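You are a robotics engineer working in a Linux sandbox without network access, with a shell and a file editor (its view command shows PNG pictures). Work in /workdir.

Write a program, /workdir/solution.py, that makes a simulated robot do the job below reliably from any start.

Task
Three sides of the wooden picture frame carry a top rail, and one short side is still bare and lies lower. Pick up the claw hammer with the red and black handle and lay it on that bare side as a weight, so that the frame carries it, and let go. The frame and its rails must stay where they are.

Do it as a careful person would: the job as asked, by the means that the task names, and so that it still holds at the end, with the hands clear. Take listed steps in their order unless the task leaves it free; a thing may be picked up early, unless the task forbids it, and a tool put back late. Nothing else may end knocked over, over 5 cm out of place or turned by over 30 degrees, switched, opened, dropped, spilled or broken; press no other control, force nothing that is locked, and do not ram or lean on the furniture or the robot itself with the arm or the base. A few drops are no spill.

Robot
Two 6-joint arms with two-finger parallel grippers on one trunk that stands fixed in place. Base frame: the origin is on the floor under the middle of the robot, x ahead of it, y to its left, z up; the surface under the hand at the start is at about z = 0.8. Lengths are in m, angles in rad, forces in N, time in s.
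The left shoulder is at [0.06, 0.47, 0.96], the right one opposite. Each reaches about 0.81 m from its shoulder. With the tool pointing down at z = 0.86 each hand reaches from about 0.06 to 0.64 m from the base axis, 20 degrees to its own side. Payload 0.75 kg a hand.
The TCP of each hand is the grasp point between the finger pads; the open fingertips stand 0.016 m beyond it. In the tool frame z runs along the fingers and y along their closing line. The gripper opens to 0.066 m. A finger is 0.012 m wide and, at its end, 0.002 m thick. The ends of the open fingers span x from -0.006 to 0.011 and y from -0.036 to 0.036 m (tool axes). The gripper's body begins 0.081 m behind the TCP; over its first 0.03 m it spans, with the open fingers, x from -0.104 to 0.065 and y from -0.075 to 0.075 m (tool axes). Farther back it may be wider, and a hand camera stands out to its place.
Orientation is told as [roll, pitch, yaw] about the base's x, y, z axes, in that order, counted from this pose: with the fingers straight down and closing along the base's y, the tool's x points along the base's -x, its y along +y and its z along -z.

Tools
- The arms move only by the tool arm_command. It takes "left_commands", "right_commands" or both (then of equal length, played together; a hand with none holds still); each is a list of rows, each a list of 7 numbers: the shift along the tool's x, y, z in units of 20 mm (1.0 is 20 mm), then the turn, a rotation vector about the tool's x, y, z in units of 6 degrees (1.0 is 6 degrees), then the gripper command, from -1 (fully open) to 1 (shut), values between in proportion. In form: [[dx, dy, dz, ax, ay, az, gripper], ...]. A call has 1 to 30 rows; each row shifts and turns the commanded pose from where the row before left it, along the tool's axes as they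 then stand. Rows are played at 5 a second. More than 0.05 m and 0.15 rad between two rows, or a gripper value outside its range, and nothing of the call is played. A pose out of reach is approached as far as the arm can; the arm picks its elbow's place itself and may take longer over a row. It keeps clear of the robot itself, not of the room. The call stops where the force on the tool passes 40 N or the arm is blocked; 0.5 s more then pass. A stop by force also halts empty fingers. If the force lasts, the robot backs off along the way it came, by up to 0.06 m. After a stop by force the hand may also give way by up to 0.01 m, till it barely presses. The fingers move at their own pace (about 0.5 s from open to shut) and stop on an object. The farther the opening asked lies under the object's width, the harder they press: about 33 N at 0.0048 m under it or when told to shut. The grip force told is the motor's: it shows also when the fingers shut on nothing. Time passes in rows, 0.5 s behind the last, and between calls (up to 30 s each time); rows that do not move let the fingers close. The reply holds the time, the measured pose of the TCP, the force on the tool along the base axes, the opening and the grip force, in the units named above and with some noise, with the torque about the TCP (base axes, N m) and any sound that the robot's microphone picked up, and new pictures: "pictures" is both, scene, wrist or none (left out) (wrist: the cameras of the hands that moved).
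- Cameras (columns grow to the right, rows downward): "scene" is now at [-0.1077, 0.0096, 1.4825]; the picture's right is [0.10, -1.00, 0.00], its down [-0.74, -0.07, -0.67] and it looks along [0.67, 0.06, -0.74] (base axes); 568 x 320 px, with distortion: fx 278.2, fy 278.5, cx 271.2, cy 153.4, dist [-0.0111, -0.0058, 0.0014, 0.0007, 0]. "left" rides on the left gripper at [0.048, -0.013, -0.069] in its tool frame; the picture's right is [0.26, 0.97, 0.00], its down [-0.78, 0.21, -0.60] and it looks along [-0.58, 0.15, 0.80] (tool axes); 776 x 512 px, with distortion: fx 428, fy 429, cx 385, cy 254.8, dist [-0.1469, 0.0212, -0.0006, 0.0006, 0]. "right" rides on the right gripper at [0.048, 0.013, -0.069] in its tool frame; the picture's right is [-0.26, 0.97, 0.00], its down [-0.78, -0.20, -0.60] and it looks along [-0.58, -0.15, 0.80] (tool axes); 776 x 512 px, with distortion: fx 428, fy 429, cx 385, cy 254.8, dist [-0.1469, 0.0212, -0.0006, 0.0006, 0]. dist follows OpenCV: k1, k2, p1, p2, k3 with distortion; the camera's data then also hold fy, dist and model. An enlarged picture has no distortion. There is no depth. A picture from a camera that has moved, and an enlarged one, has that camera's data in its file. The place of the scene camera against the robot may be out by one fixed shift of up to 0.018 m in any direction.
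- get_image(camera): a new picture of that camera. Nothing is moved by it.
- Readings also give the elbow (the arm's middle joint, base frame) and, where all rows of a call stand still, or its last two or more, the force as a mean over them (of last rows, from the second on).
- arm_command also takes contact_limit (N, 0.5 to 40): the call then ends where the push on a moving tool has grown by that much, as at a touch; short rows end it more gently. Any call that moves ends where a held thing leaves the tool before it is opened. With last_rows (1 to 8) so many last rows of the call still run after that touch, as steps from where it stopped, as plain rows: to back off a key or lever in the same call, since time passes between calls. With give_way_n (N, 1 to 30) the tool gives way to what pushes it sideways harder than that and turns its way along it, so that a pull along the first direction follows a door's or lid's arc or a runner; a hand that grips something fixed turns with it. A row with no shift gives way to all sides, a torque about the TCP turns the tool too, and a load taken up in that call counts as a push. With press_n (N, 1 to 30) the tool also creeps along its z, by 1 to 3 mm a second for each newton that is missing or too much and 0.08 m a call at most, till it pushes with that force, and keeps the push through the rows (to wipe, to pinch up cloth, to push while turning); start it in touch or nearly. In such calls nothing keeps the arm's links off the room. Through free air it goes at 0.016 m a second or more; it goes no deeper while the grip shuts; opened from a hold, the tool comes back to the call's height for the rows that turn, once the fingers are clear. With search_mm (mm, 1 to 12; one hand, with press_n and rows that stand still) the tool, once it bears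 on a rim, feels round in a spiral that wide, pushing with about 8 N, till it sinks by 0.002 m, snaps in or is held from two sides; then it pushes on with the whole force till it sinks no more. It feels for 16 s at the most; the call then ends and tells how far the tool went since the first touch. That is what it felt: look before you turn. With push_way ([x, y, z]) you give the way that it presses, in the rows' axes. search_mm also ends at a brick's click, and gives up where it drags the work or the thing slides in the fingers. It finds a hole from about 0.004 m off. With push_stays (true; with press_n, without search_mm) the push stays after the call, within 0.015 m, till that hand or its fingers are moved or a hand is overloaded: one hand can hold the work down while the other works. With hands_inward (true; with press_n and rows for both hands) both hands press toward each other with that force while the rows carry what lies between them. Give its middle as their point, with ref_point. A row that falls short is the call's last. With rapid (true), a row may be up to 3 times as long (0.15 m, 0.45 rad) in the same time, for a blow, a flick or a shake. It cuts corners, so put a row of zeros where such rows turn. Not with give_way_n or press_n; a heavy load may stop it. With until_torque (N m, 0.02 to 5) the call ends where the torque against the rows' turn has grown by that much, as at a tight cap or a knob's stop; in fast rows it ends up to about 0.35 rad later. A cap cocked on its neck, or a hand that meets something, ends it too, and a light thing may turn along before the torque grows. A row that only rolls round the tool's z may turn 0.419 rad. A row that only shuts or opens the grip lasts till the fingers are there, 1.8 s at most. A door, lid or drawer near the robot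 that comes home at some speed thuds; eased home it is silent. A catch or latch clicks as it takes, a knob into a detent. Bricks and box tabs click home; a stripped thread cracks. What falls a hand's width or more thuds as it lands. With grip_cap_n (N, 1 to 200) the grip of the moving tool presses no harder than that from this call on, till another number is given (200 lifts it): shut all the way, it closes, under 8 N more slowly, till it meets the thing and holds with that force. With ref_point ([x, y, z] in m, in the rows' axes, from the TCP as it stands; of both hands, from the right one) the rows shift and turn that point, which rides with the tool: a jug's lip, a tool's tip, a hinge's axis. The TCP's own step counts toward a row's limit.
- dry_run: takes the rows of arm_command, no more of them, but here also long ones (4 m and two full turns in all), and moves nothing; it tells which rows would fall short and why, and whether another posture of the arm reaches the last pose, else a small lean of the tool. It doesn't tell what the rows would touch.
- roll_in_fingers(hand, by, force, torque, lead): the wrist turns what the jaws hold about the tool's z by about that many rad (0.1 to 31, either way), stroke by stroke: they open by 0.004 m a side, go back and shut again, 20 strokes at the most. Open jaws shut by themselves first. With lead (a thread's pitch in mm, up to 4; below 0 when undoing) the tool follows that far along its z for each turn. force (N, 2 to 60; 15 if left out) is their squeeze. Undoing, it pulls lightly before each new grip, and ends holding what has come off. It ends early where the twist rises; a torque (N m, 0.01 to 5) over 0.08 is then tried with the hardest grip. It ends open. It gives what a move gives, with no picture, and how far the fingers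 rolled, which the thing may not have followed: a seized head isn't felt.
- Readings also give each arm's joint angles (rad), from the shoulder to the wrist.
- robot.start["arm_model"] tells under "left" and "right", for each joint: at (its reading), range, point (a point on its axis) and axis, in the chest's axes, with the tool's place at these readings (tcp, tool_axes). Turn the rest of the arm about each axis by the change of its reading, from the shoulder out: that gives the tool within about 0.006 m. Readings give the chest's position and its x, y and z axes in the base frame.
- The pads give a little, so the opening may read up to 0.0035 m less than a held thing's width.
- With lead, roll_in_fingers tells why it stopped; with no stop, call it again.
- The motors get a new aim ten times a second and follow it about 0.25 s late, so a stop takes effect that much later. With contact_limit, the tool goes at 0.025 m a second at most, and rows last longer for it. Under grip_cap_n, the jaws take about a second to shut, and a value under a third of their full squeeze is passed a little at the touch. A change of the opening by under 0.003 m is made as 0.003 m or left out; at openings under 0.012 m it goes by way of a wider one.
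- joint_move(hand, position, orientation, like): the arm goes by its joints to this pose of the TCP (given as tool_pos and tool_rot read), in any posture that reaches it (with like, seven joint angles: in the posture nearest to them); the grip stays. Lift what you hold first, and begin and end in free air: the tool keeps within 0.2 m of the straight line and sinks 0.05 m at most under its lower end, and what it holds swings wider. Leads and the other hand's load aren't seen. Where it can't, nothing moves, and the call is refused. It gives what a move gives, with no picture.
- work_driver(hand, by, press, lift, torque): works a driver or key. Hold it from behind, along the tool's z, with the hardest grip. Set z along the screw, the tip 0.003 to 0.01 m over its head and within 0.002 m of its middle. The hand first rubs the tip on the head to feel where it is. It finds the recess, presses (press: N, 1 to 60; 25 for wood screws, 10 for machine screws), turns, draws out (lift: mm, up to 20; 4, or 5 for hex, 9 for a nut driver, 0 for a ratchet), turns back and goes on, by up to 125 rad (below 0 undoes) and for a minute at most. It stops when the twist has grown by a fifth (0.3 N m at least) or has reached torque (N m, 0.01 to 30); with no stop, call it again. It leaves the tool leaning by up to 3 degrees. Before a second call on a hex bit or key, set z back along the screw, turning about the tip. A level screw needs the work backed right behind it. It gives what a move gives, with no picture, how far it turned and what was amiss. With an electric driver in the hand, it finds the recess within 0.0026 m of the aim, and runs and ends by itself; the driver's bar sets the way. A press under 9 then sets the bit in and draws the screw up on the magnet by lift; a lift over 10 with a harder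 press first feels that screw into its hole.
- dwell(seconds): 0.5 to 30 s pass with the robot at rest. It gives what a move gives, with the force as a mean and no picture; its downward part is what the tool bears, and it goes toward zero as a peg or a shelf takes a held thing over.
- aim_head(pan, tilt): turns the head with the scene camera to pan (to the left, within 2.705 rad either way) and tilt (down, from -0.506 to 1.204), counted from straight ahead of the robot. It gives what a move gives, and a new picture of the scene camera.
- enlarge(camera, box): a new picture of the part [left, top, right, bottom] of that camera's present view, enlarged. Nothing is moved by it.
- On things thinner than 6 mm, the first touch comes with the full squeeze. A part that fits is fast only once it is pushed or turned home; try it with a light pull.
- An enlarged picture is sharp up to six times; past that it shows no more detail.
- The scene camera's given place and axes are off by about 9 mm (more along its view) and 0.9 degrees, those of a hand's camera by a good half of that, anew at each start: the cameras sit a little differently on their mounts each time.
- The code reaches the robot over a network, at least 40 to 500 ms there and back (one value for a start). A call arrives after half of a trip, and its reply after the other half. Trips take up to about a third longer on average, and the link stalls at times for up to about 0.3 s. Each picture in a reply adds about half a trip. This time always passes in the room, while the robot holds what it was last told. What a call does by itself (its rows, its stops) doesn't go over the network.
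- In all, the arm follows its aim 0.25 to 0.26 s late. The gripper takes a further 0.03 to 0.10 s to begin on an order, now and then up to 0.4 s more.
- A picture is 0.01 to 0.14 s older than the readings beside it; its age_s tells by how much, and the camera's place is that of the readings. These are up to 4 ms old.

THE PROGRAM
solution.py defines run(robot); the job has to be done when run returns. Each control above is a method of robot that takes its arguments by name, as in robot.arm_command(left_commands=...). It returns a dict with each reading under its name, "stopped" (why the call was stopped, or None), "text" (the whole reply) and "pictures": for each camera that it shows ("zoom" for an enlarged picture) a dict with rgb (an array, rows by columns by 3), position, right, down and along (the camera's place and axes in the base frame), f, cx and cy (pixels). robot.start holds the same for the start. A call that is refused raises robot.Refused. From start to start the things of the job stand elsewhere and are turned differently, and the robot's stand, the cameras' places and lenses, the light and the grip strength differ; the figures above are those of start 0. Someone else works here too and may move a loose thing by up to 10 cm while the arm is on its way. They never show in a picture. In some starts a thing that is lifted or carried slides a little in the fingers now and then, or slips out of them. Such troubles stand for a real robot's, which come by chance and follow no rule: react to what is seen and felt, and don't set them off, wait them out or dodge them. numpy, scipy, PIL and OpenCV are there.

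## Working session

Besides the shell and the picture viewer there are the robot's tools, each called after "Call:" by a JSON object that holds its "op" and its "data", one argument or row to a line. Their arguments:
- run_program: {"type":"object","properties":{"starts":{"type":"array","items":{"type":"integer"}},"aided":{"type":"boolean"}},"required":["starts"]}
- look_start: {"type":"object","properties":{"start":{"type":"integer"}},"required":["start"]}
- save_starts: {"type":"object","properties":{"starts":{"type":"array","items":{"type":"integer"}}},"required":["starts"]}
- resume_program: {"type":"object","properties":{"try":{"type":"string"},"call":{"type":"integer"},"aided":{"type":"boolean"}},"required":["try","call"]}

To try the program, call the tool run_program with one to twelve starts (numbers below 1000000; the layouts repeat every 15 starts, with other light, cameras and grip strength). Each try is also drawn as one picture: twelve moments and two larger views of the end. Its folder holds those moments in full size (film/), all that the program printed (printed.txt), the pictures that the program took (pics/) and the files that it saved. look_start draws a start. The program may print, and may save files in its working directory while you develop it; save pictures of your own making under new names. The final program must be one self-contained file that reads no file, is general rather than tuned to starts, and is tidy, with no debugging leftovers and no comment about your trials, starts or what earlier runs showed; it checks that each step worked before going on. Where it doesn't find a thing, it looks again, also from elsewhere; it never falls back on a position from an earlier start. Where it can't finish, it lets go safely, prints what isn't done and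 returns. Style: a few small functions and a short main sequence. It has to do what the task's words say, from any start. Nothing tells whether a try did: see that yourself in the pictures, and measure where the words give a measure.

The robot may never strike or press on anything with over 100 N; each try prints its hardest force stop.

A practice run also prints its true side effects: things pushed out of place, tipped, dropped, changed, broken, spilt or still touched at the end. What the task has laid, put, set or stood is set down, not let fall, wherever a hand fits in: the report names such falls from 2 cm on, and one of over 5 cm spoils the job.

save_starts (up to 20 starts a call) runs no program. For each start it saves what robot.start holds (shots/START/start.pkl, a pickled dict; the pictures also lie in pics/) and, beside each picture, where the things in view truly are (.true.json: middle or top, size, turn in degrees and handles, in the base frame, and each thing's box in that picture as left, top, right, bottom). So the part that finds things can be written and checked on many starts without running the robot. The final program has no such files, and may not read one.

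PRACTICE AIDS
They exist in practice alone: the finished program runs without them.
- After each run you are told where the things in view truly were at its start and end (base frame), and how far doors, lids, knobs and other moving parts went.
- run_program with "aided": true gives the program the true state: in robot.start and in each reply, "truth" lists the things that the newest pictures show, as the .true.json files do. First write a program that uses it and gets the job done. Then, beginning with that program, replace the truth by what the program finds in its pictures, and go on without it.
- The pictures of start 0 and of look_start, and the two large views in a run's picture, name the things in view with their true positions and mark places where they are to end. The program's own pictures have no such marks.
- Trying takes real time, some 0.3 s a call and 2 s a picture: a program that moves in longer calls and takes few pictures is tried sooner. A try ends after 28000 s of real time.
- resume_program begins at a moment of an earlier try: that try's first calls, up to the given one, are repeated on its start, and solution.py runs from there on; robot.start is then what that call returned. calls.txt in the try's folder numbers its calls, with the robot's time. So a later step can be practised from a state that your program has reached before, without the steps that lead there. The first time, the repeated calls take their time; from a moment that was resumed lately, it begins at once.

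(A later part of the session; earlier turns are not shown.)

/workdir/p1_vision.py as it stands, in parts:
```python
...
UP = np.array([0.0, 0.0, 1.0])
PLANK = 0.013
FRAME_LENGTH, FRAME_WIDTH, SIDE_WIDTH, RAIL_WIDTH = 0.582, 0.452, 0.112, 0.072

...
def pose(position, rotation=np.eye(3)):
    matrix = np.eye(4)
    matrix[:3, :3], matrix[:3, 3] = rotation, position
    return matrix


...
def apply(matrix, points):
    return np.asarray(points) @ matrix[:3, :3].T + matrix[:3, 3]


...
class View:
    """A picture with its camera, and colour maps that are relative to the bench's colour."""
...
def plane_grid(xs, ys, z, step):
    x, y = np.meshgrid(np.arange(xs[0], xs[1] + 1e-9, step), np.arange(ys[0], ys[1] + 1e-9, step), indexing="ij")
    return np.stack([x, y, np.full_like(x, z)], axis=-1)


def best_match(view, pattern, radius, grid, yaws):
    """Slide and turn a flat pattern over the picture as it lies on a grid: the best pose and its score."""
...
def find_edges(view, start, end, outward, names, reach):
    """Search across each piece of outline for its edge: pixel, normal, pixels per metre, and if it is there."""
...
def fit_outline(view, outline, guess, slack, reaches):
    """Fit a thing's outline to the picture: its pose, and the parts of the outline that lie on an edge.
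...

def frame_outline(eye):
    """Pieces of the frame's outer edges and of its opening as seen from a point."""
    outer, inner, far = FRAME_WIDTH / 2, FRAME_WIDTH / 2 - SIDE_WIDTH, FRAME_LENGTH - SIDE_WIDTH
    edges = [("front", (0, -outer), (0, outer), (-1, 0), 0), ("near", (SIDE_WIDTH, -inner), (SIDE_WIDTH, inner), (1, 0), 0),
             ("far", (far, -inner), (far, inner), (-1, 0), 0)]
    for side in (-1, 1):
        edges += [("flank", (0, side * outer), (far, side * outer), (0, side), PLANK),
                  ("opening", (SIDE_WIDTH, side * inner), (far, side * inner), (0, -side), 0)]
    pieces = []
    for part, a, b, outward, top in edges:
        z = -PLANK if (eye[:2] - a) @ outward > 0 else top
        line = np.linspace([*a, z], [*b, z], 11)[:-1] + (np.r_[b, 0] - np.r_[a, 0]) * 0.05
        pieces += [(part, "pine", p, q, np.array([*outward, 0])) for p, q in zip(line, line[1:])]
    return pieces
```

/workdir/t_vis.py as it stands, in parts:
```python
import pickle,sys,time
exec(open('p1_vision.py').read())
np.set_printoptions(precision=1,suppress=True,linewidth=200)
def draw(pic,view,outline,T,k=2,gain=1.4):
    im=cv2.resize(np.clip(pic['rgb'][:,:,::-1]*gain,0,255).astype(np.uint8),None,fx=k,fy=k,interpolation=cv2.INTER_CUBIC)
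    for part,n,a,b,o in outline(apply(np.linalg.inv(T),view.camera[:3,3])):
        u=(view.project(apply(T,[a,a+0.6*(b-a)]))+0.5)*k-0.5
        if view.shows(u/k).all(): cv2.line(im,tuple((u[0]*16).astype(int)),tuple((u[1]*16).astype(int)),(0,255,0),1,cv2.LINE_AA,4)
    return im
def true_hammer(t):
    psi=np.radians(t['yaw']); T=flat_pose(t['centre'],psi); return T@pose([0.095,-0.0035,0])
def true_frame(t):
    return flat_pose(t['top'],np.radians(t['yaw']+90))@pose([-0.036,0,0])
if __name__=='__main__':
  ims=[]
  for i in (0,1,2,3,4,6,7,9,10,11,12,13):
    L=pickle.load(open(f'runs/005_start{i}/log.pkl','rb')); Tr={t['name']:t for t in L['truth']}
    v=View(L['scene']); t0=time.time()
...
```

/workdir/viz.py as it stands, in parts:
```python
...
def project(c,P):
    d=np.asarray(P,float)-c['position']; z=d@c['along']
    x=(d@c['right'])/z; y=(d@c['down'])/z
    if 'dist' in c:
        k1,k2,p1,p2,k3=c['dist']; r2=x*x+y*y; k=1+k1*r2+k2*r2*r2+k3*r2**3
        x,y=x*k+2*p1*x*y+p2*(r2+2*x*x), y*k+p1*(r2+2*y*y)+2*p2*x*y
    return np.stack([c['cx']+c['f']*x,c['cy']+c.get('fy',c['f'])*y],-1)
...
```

View /workdir/tmp/a.png

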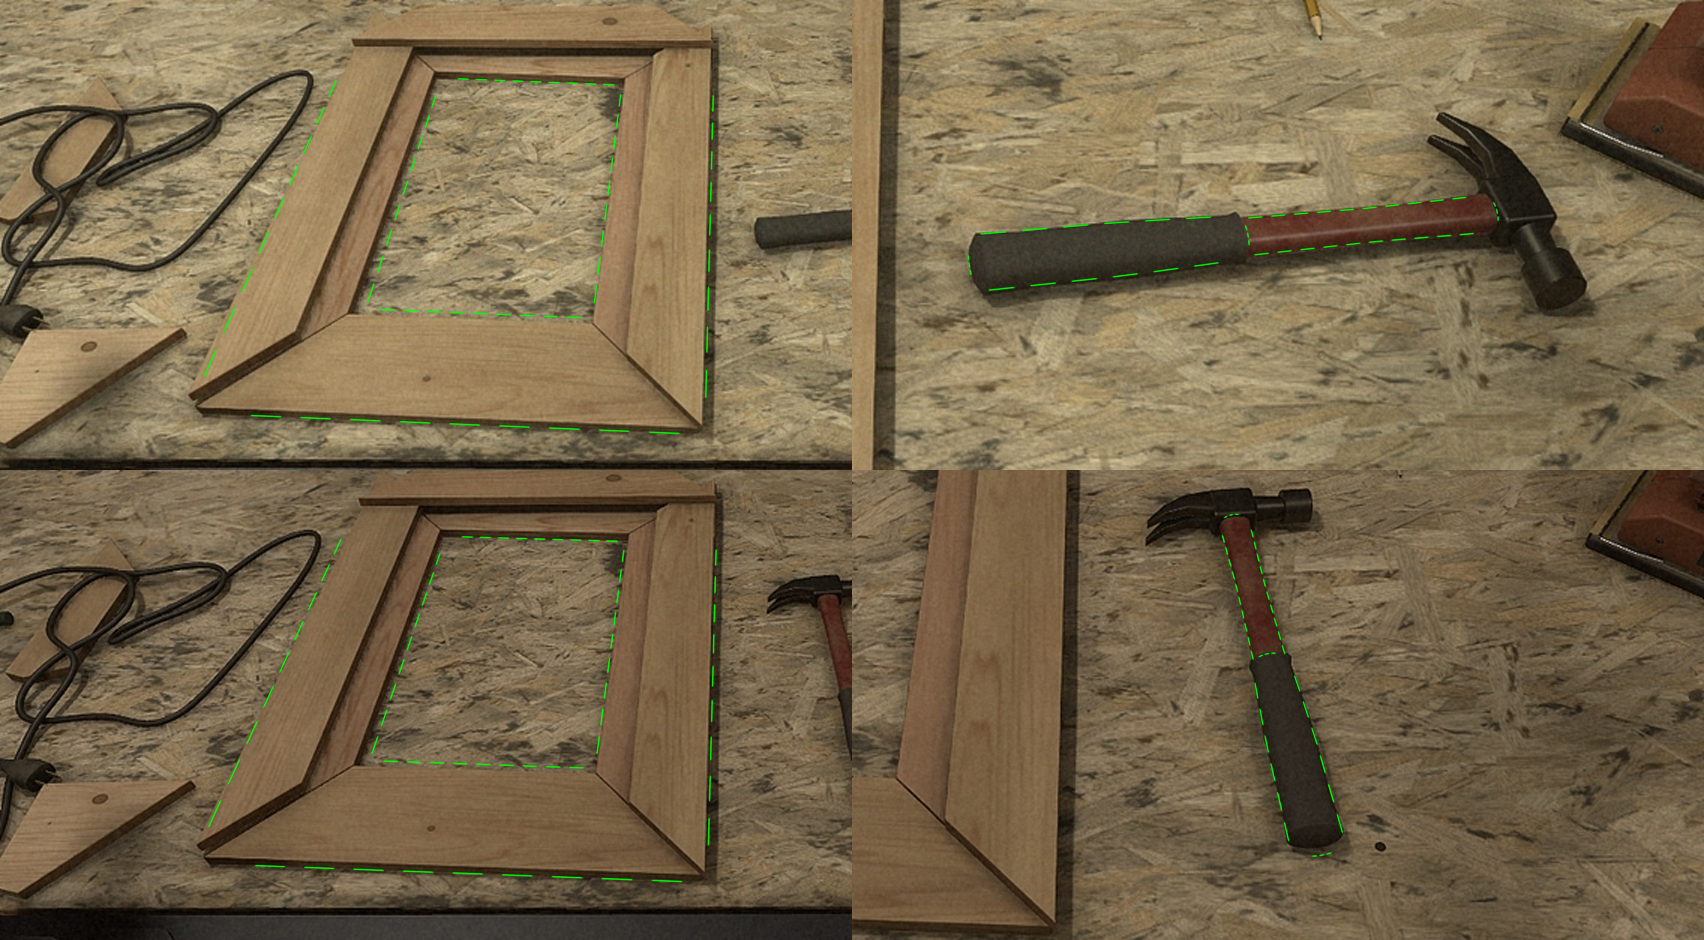

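```bash
cd /workdir; cat > t_cal.py <<'EOF'
exec(open('t_vis.py').read().split("if __name__")[0])
data=[]
for i in (0,1,3,6,7,10,11,12):
    L=pickle.load(open(f'runs/005_start{i}/log.pkl','rb')); Tr={t['name']:t for t in L['truth']}
    v=View(L['scene'])
    F,sf=best_match(v,frame_pattern,0.41,plane_grid((0.1,1.0),(-0.8,0.8),0.813,0.008),np.radians(np.arange(-90,90,3)))
    data.append([View(L['frame']),F@pose([-FRAME_LENGTH/2,0,0]),L,Tr])
E={'front':[(0,-.226),(0,.226),(-1,0),0],'near':[(.105,-.12),(.105,.12),(1,0),0],'far':[(.477,-.12),(.477,.12),(-1,0),0],
'fl':[(0,.227),(.477,.219),(0,1),PLANK],'fr':[(0,-.2285),(.477,-.2285),(0,-1),PLANK],'ol':[(.105,.121),(.477,.121),(0,-1),0],'or':[(.105,-.121),(.477,-.121),(0,1),0]}
def outline(eye):
    pieces=[]
    for part,(a,b,outward,top) in E.items():
        z = -PLANK if (eye[:2] - a) @ outward > 0 else top
        line = np.linspace([*a, z], [*b, z], 11)[:-1] + (np.r_[b, 0] - np.r_[a, 0]) * 0.05
        pieces += [(part, "pine", p, q, np.array([*outward, 0])) for p, q in zip(line, line[1:])]
    return pieces
for it in range(6):
    res={k:[] for k in E}; ch=[]; orth=[]
    for z,F,L,Tr in data:
        F2,parts=fit_outline(z,outline,F,np.array([.02,.02,.02,.02,.02,.05]),(0.03,0.015,0.008))
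        pcs=outline(apply(np.linalg.inv(F2),z.camera[:3,3])); parts_,names,st,en,ow=(np.array(c) for c in zip(*pcs))
        found,normal,scale,seen=find_edges(z,apply(F2,st),apply(F2,en),ow@F2[:3,:3].T,names,0.008)
        m=(st+en)/2; u=z.project(apply(F2,m)); g=((z.project(apply(F2,m+ow*1e-3))-u)*normal).sum(1)
        d=((found-u)*normal).sum(1)/g; d[~seen]=np.nan
        for k in E: res[k].append(d[parts_==k])
        ch.append(np.r_[(F2[2,3]-0.813)*1000,np.degrees(F2[:2,2]),len(parts)])
        if it==5:
            G=plane_grid((-0.03,0.62),(-0.27,0.27),0,0.0007); u=z.project(apply(F2,G)).astype(np.float32)
            orth.append(cv2.remap(L['frame']['rgb'],u,None,cv2.INTER_CUBIC))
    print(np.mean(ch,0),np.std(ch,0))
    for k in E:
        r=np.nanmedian(res[k],0); t=np.linspace(0.1,0.9,9); p=np.polyfit(t,r,1)
        if it==5: print(k,r,np.nanstd(res[k],0).mean().round(1),np.round(E[k][:2],4).tolist())
        if k not in('fl','fr','front'):
            E[k][0]=np.array(E[k][0])+np.array(E[k][2])*p[1]/1000; E[k][1]=np.array(E[k][1])+np.array(E[k][2])*(p[0]+p[1])/1000
print(np.array(ch))
from viz import grid
im=orth[1][::-1,::-1,::-1].copy()
for a in np.arange(-0.26,0.62,0.02):
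    y=int(round((0.62-a)/0.0007)); x=int(round((0.27-a)/0.0007))
    if 0<=y<im.shape[0]: im[y,::4]=(0,200,0); cv2.putText(im,'%.0f'%(a*1000),(0,y),0,0.4,(0,255,255))
    if 0<=x<im.shape[1]: im[::4,x]=(0,200,0); cv2.putText(im,'%.0f'%(a*1000),(x,12+12*(int(round(a*50))%2)),0,0.35,(0,255,255))
cv2.imwrite('tmp/a.png',im)
EOF
python3 t_cal.py 2>&1 | grep -v -i warn
```

```text
[ 3.7  0.2 -0.2 51.1] [7.6 0.5 0.5 2.1]
[ 3.7  0.1 -0.3 63. ] [7.9 0.5 0.5 0. ]
[ 3.3  0.1 -0.4 63. ] [7.9 0.5 0.5 0. ]
[ 3.   0.  -0.4 63. ] [7.9 0.5 0.5 0. ]
[ 2.8  0.  -0.5 63. ] [7.9 0.5 0.5 0. ]
[ 2.7  0.  -0.5 63. ] [8.  0.5 0.5 0. ]
front [-0.1  0.1 -0.1 -0.1 -0.3 -0.2  0.3 -0.2  0.1] 0.2 [[0.0, -0.226], [0.0, 0.226]]
near [ 0.3 -0.4 -0.5  0.1  0.8  0.1 -0.1 -0.1 -0.2] 0.4 [[0.1063, -0.12], [0.1062, 0.12]]
far [ 0.   0.5 -0.3 -0.  -0.5 -0.2  0.1  0.3  0.2] 0.2 [[0.4767, -0.12], [0.4764, 0.12]]
fl [-0.4  0.3 -0.4  0.5  0.3 -0.2  0.4  0.1 -0. ] 0.3 [[0.0, 0.227], [0.477, 0.219]]
fr [ 0.1  0.  -0.  -0.  -0.3 -0.2  0.1  0.2  0.6] 0.3 [[0.0, -0.2285], [0.477, -0.2285]]
ol [-0.1 -0.1  0.   0.2  0.   0.  -0.1  0.1 -0.1] 0.2 [[0.105, 0.1189], [0.477, 0.117]]
or [ 0.4 -0.1  0.1  0.1 -0.3 -0.3 -0.3  0.2  0.4] 0.3 [[0.105, -0.118], [0.477, -0.1185]]
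[[  9.   -0.6  -0.5  63. ]
 [-13.9   0.5   0.4  63. ]
 [  8.7   0.3  -0.9  63. ]
 [  2.9  -0.9  -0.7  63. ]
 [  0.6   0.3  -1.   63. ]
 [ 11.8  -0.3  -0.2  63. ]
 [ -4.4   0.2  -1.   63. ]
 [  6.8   0.6  -0.   63. ]]
```

View /workdir/tmp/a.png

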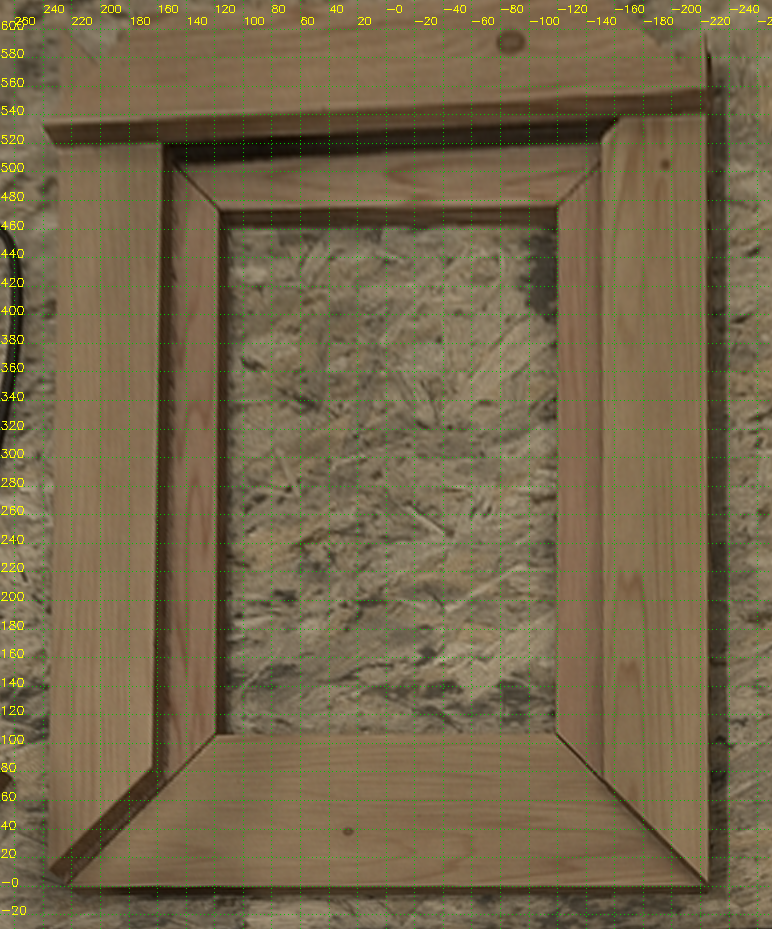

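```bash
cd /workdir; python3 - <<'EOF'
s=open('p1_vision.py').read()
s=s.replace("0.582, 0.452, 0.112, 0.072","0.582, 0.452, 0.108, 0.072")
i=s.index("def frame_outline")
s=s[:i]+'''def frame_outline(eye):
    """Pieces of the bare side's outer edge and of the frame's opening as seen from a point."""
    outer, inner, far = FRAME_WIDTH / 2, FRAME_WIDTH / 2 - SIDE_WIDTH, FRAME_LENGTH - SIDE_WIDTH
    edges = [("front", (0, -outer), (0, outer), (-1, 0)),
             ("near", (SIDE_WIDTH, -inner), (SIDE_WIDTH, inner), (1, 0)),
             ("far", (far, -inner), (far, inner), (-1, 0)),
             ("left", (SIDE_WIDTH, inner), (far, inner), (0, -1)),
             ("right", (SIDE_WIDTH, -inner), (far, -inner), (0, 1))]
    pieces = []
    for part, a, b, outward in edges:
        z = -PLANK if (eye[:2] - a) @ outward > 0 else 0
        line = np.linspace([*a, z], [*b, z], 21)[1::2]
        pieces += [(part, "pine", p, q, np.array([*outward, 0])) for p, q in zip(line, line[1:])]
    return pieces
'''
open('p1_vision.py','w').write(s)
EOF
cat > t_cal2.py <<'EOF'
exec(open('t_vis.py').read().split("if __name__")[0])
def resid(z,outline,T,reach):
    pcs=outline(apply(np.linalg.inv(T),z.camera[:3,3])); parts_,names,st,en,ow=(np.array(c) for c in zip(*pcs))
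    ow=ow/np.linalg.norm(ow,axis=1,keepdims=True)
    found,normal,scale,seen=find_edges(z,apply(T,st),apply(T,en),ow@T[:3,:3].T,names,reach)
    m=(st+en)/2; u=z.project(apply(T,m)); g=((z.project(apply(T,m+ow*1e-3))-u)*normal).sum(1)
    d=((found-u)*normal).sum(1)/g; d[~seen]=np.nan
    return parts_,d
def summary(parts_,d):
    o=''
    for k in dict.fromkeys(parts_):
        x=d[parts_==k]
        if k in('shaft','grip'): x=x.reshape(2,-1).mean(0); o+=f' {k} {x[[0,len(x)//2,-1]]}'
        else: o+=f' {k} {np.nanmedian(x):.1f}'
    return o
if __name__=='__main__':
  for i in (0,1,3,6,7,10,11,12):
    L=pickle.load(open(f'runs/005_start{i}/log.pkl','rb')); Tr={t['name']:t for t in L['truth']}
    v=View(L['scene'])
    F,sf=best_match(v,frame_pattern,0.41,plane_grid((0.1,1.0),(-0.8,0.8),0.813,0.008),np.radians(np.arange(-90,90,3)))
    F=F@pose([-FRAME_LENGTH/2,0,0]); z=View(L['frame'])
    F2,parts=fit_outline(z,frame_outline,F,np.array([.02,.02,.02,.02,.02,.05]),(0.03,0.015,0.008,0.005))
    tilt=Rotation.align_vectors([UP],[F2[:3,2]])[0].as_matrix(); eye=z.camera[:3,3]
    C=pose(eye,tilt)@pose(-eye); C=pose(UP*(0.813-(C@F2)[2,3]))@C
    F3=C@F2
    v=View(L['scene'],C)
    H,sh=best_match(v,hammer_pattern,0.27,plane_grid((0.1,0.9),(-0.75,0.75),0.813,0.005),np.radians(np.arange(0,360,4)))
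    zh=View(L['hammer'],C)
    H2,hp=fit_outline(zh,hammer_outline,H,np.array([.02,.02,1e-5,1e-5,1e-5,.1]),(0.02,0.01,0.005,0.004))
    TH=true_hammer(Tr['claw hammer']); TF=true_frame(Tr['frame front side'])
    print(i,len(parts),'C',np.degrees(Rotation.from_matrix(tilt).as_rotvec())[:2],'dz %.0f'%((apply(C,eye)-eye)[2]*1000),'H in F err',(np.linalg.inv(F3)@H2-np.linalg.inv(TF)@TH)[:2,3]*1000, summary(*resid(z,frame_outline,F2,0.005)))
    print('      ',summary(*resid(zh,hammer_outline,H2,0.004)))
  L=pickle.load(open('runs/003_start5/log.pkl','rb')); ims=[]
  for k in ('look0','look1','look2','pre','lift0.07','over'):
    p=L[k]['pictures']['right']; v=View(p); t=[t for t in L[k]['truth'] if t['name']=='claw hammer'][0]; TH=true_hammer(t)
    H2,hp=fit_outline(v,hammer_outline,TH,np.array([.02,.02,.02,1e-3,.1,.1]),(0.02,0.01,0.005,0.003,0.002))
    D=np.linalg.inv(TH)@H2
    print(k,len(hp),D[:3,3]*1000,np.degrees(Rotation.from_matrix(D[:3,:3]).as_rotvec()),summary(*resid(v,hammer_outline,H2,0.002)))
    ims.append(draw(p,v,hammer_outline,H2,0.75,1.2))
  cv2.imwrite('tmp/a.png',np.vstack([np.hstack(ims[:3]),np.hstack(ims[3:])]))
EOF
python3 t_cal2.py 2>&1 | grep -v -i "warn\|nanmedian"
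```

```text
0 44 C [-0.3  0.9] dz -1 H in F err [3.6 1.5]  front -0.5 near -1.9 far -0.0 left -0.1 right -0.2
        shaft [0.9 0.3 0.3] grip [1.8 2.3 1.9] collar 0.6 neck 0.2 butt -3.7
1 44 C [ 0.5 -0.2] dz 10 H in F err [ 5.  -1.5]  front -0.5 near -1.1 far -0.1 left -0.1 right -0.1
        shaft [0.9 0.4 0.2] grip [nan nan nan] collar 0.1 neck 0.9 butt 1.7
3 43 C [-0.7 -0. ] dz -5 H in F err [3.3 0.1]  front -0.4 near -1.3 far -0.2 left -0.1 right -0.0
        shaft [ 0.1 -0.1  0.5] grip [nan nan 0.9] collar -1.7 neck -0.1 butt 3.6
6 43 C [-0.5  1.2] dz 6 H in F err [4.7 0.1]  front -0.6 near -1.7 far -0.2 left -0.1 right -0.1
        shaft [0.4 0.1 0.2] grip [nan nan nan] collar -0.1 neck 0.3 butt 0.7
7 39 C [-0.8  0.1] dz 4 H in F err [2.5 0.4]  front -0.6 near -2.1 far -0.3 left -0.0 right -0.2
        shaft [0.8 0.1 0.4] grip [nan nan nan] collar -0.2 neck -0.0 butt 0.3
10 45 C [-0.1  0.7] dz -5 H in F err [2.3 0.3]  front -0.4 near -1.4 far 0.1 left -0.0 right -0.1
        shaft [ 0.2 -0.2  0.8] grip [0.9 1.1 0.8] collar -2.2 neck -0.5 butt 0.9
11 45 C [-0.8  0.1] dz 10 H in F err [2.9 1. ]  front -0.6 near -1.7 far -0.3 left -0.2 right -0.3
        shaft [ 0.2 -0.1  0.6] grip [1.  1.4 0.8] collar -2.2 neck -0.1 butt 3.1
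12 43 C [ 0.2 -0.2] dz -6 H in F err [4.6 0.9]  front -0.3 near -1.4 far -0.2 left -0.0 right -0.2
        shaft [0.2 0.  1. ] grip [1.2 1.4 0.9] collar -0.2 neck -0.6 butt 3.3
look0 35 [ 3.2 -5.2  3.5] [-0.  -1.5 -3.4]  shaft [ 0.2 -0.3 -0.6] grip [0.7 0.9 0.3] collar 0.5 neck 0.0 butt -0.1
look1 31 [15.6 -6.2 -3.3] [-0.   2.  -3.8]  shaft [ 0.  -0.1  nan] grip [-0.4  0.4  nan] collar nan neck nan butt -0.2
look2 27 [ 2.3 -2.3 -7.2] [-0.   5.6 -3.3]  shaft [-0.   0.1  nan] grip [ nan -0.7  0.1] collar 0.1 neck nan butt 0.3
pre 30 [ 2.   0.7 -3. ] [-0.   2.6 -3.5]  shaft [ 0.3 -0.2  0.5] grip [ nan -0.5  0.4] collar 0.2 neck 0.0 butt nan
lift0.07 31 [ 3.3 -2.8 -0.4] [-0.   1.4 -4.4]  shaft [ 0.5 -0.2 -0.7] grip [-0.4 -0.3  nan] collar 1.7 neck 0.2 butt nan
over 31 [ 9.4 -2.5 -0.8] [-0.  -0.4 -2.6]  shaft [ 0.5 -0.  -0.7] grip [nan nan 0.3] collar 0.7 neck -0.0 butt -4.9
```

View /workdir/tmp/a.png

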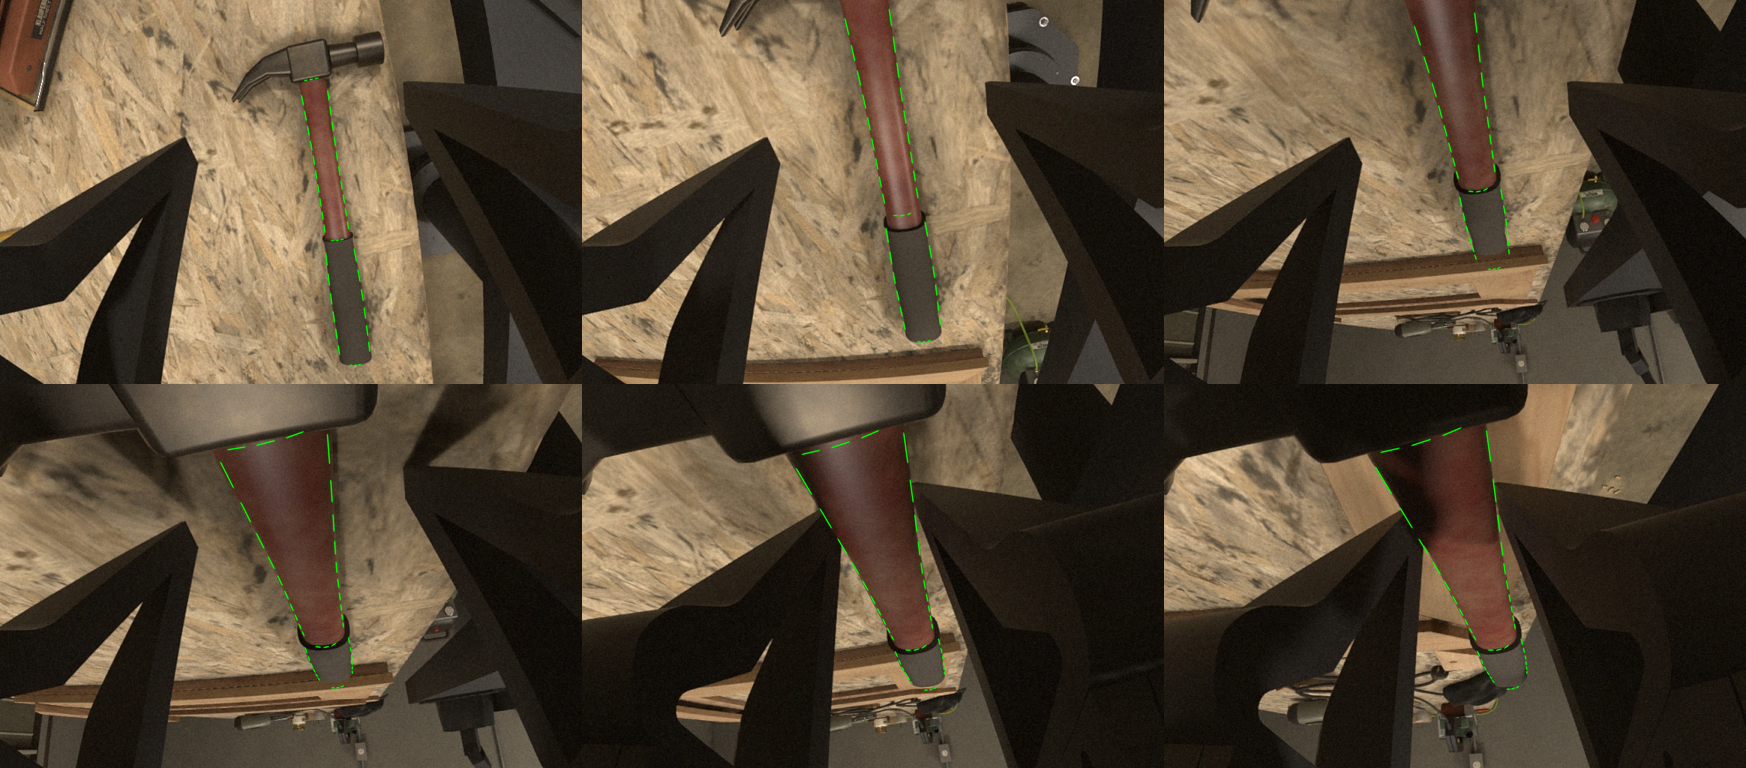

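```bash
cd /workdir; cat > t_feat.py <<'EOF'
import pickle,numpy as np,cv2
pics=[pickle.load(open(f'runs/005_start{i}/log.pkl','rb'))['hammer']['rgb'] for i in (1,7,12)]
L=pickle.load(open('runs/003_start5/log.pkl','rb'))
pics+=[L['over']['pictures']['right']['rgb'][192:512,150:718]]
rows=[]
for p in pics:
    rgb=np.log(cv2.GaussianBlur(p.astype(np.float32),(0,0),0.7)+8)
    bright=rgb[...,1]>=np.percentile(rgb[...,1],65)
    w=rgb[...,0]-rgb[...,2]; w=np.median(w[bright])-w
    sh=np.median(rgb[...,0][bright])-rgb[...,0]
    g=lambda f: cv2.resize(np.clip(f*255,0,255).astype(np.uint8),(520,290))
    rows.append(np.hstack([g(sh/1.3),g(w/0.4),g(sh*0.5+w*1.5)]))
cv2.imwrite('tmp/a.png',np.vstack(rows))
EOF
python3 t_feat.py
```

```text
(no output)
```

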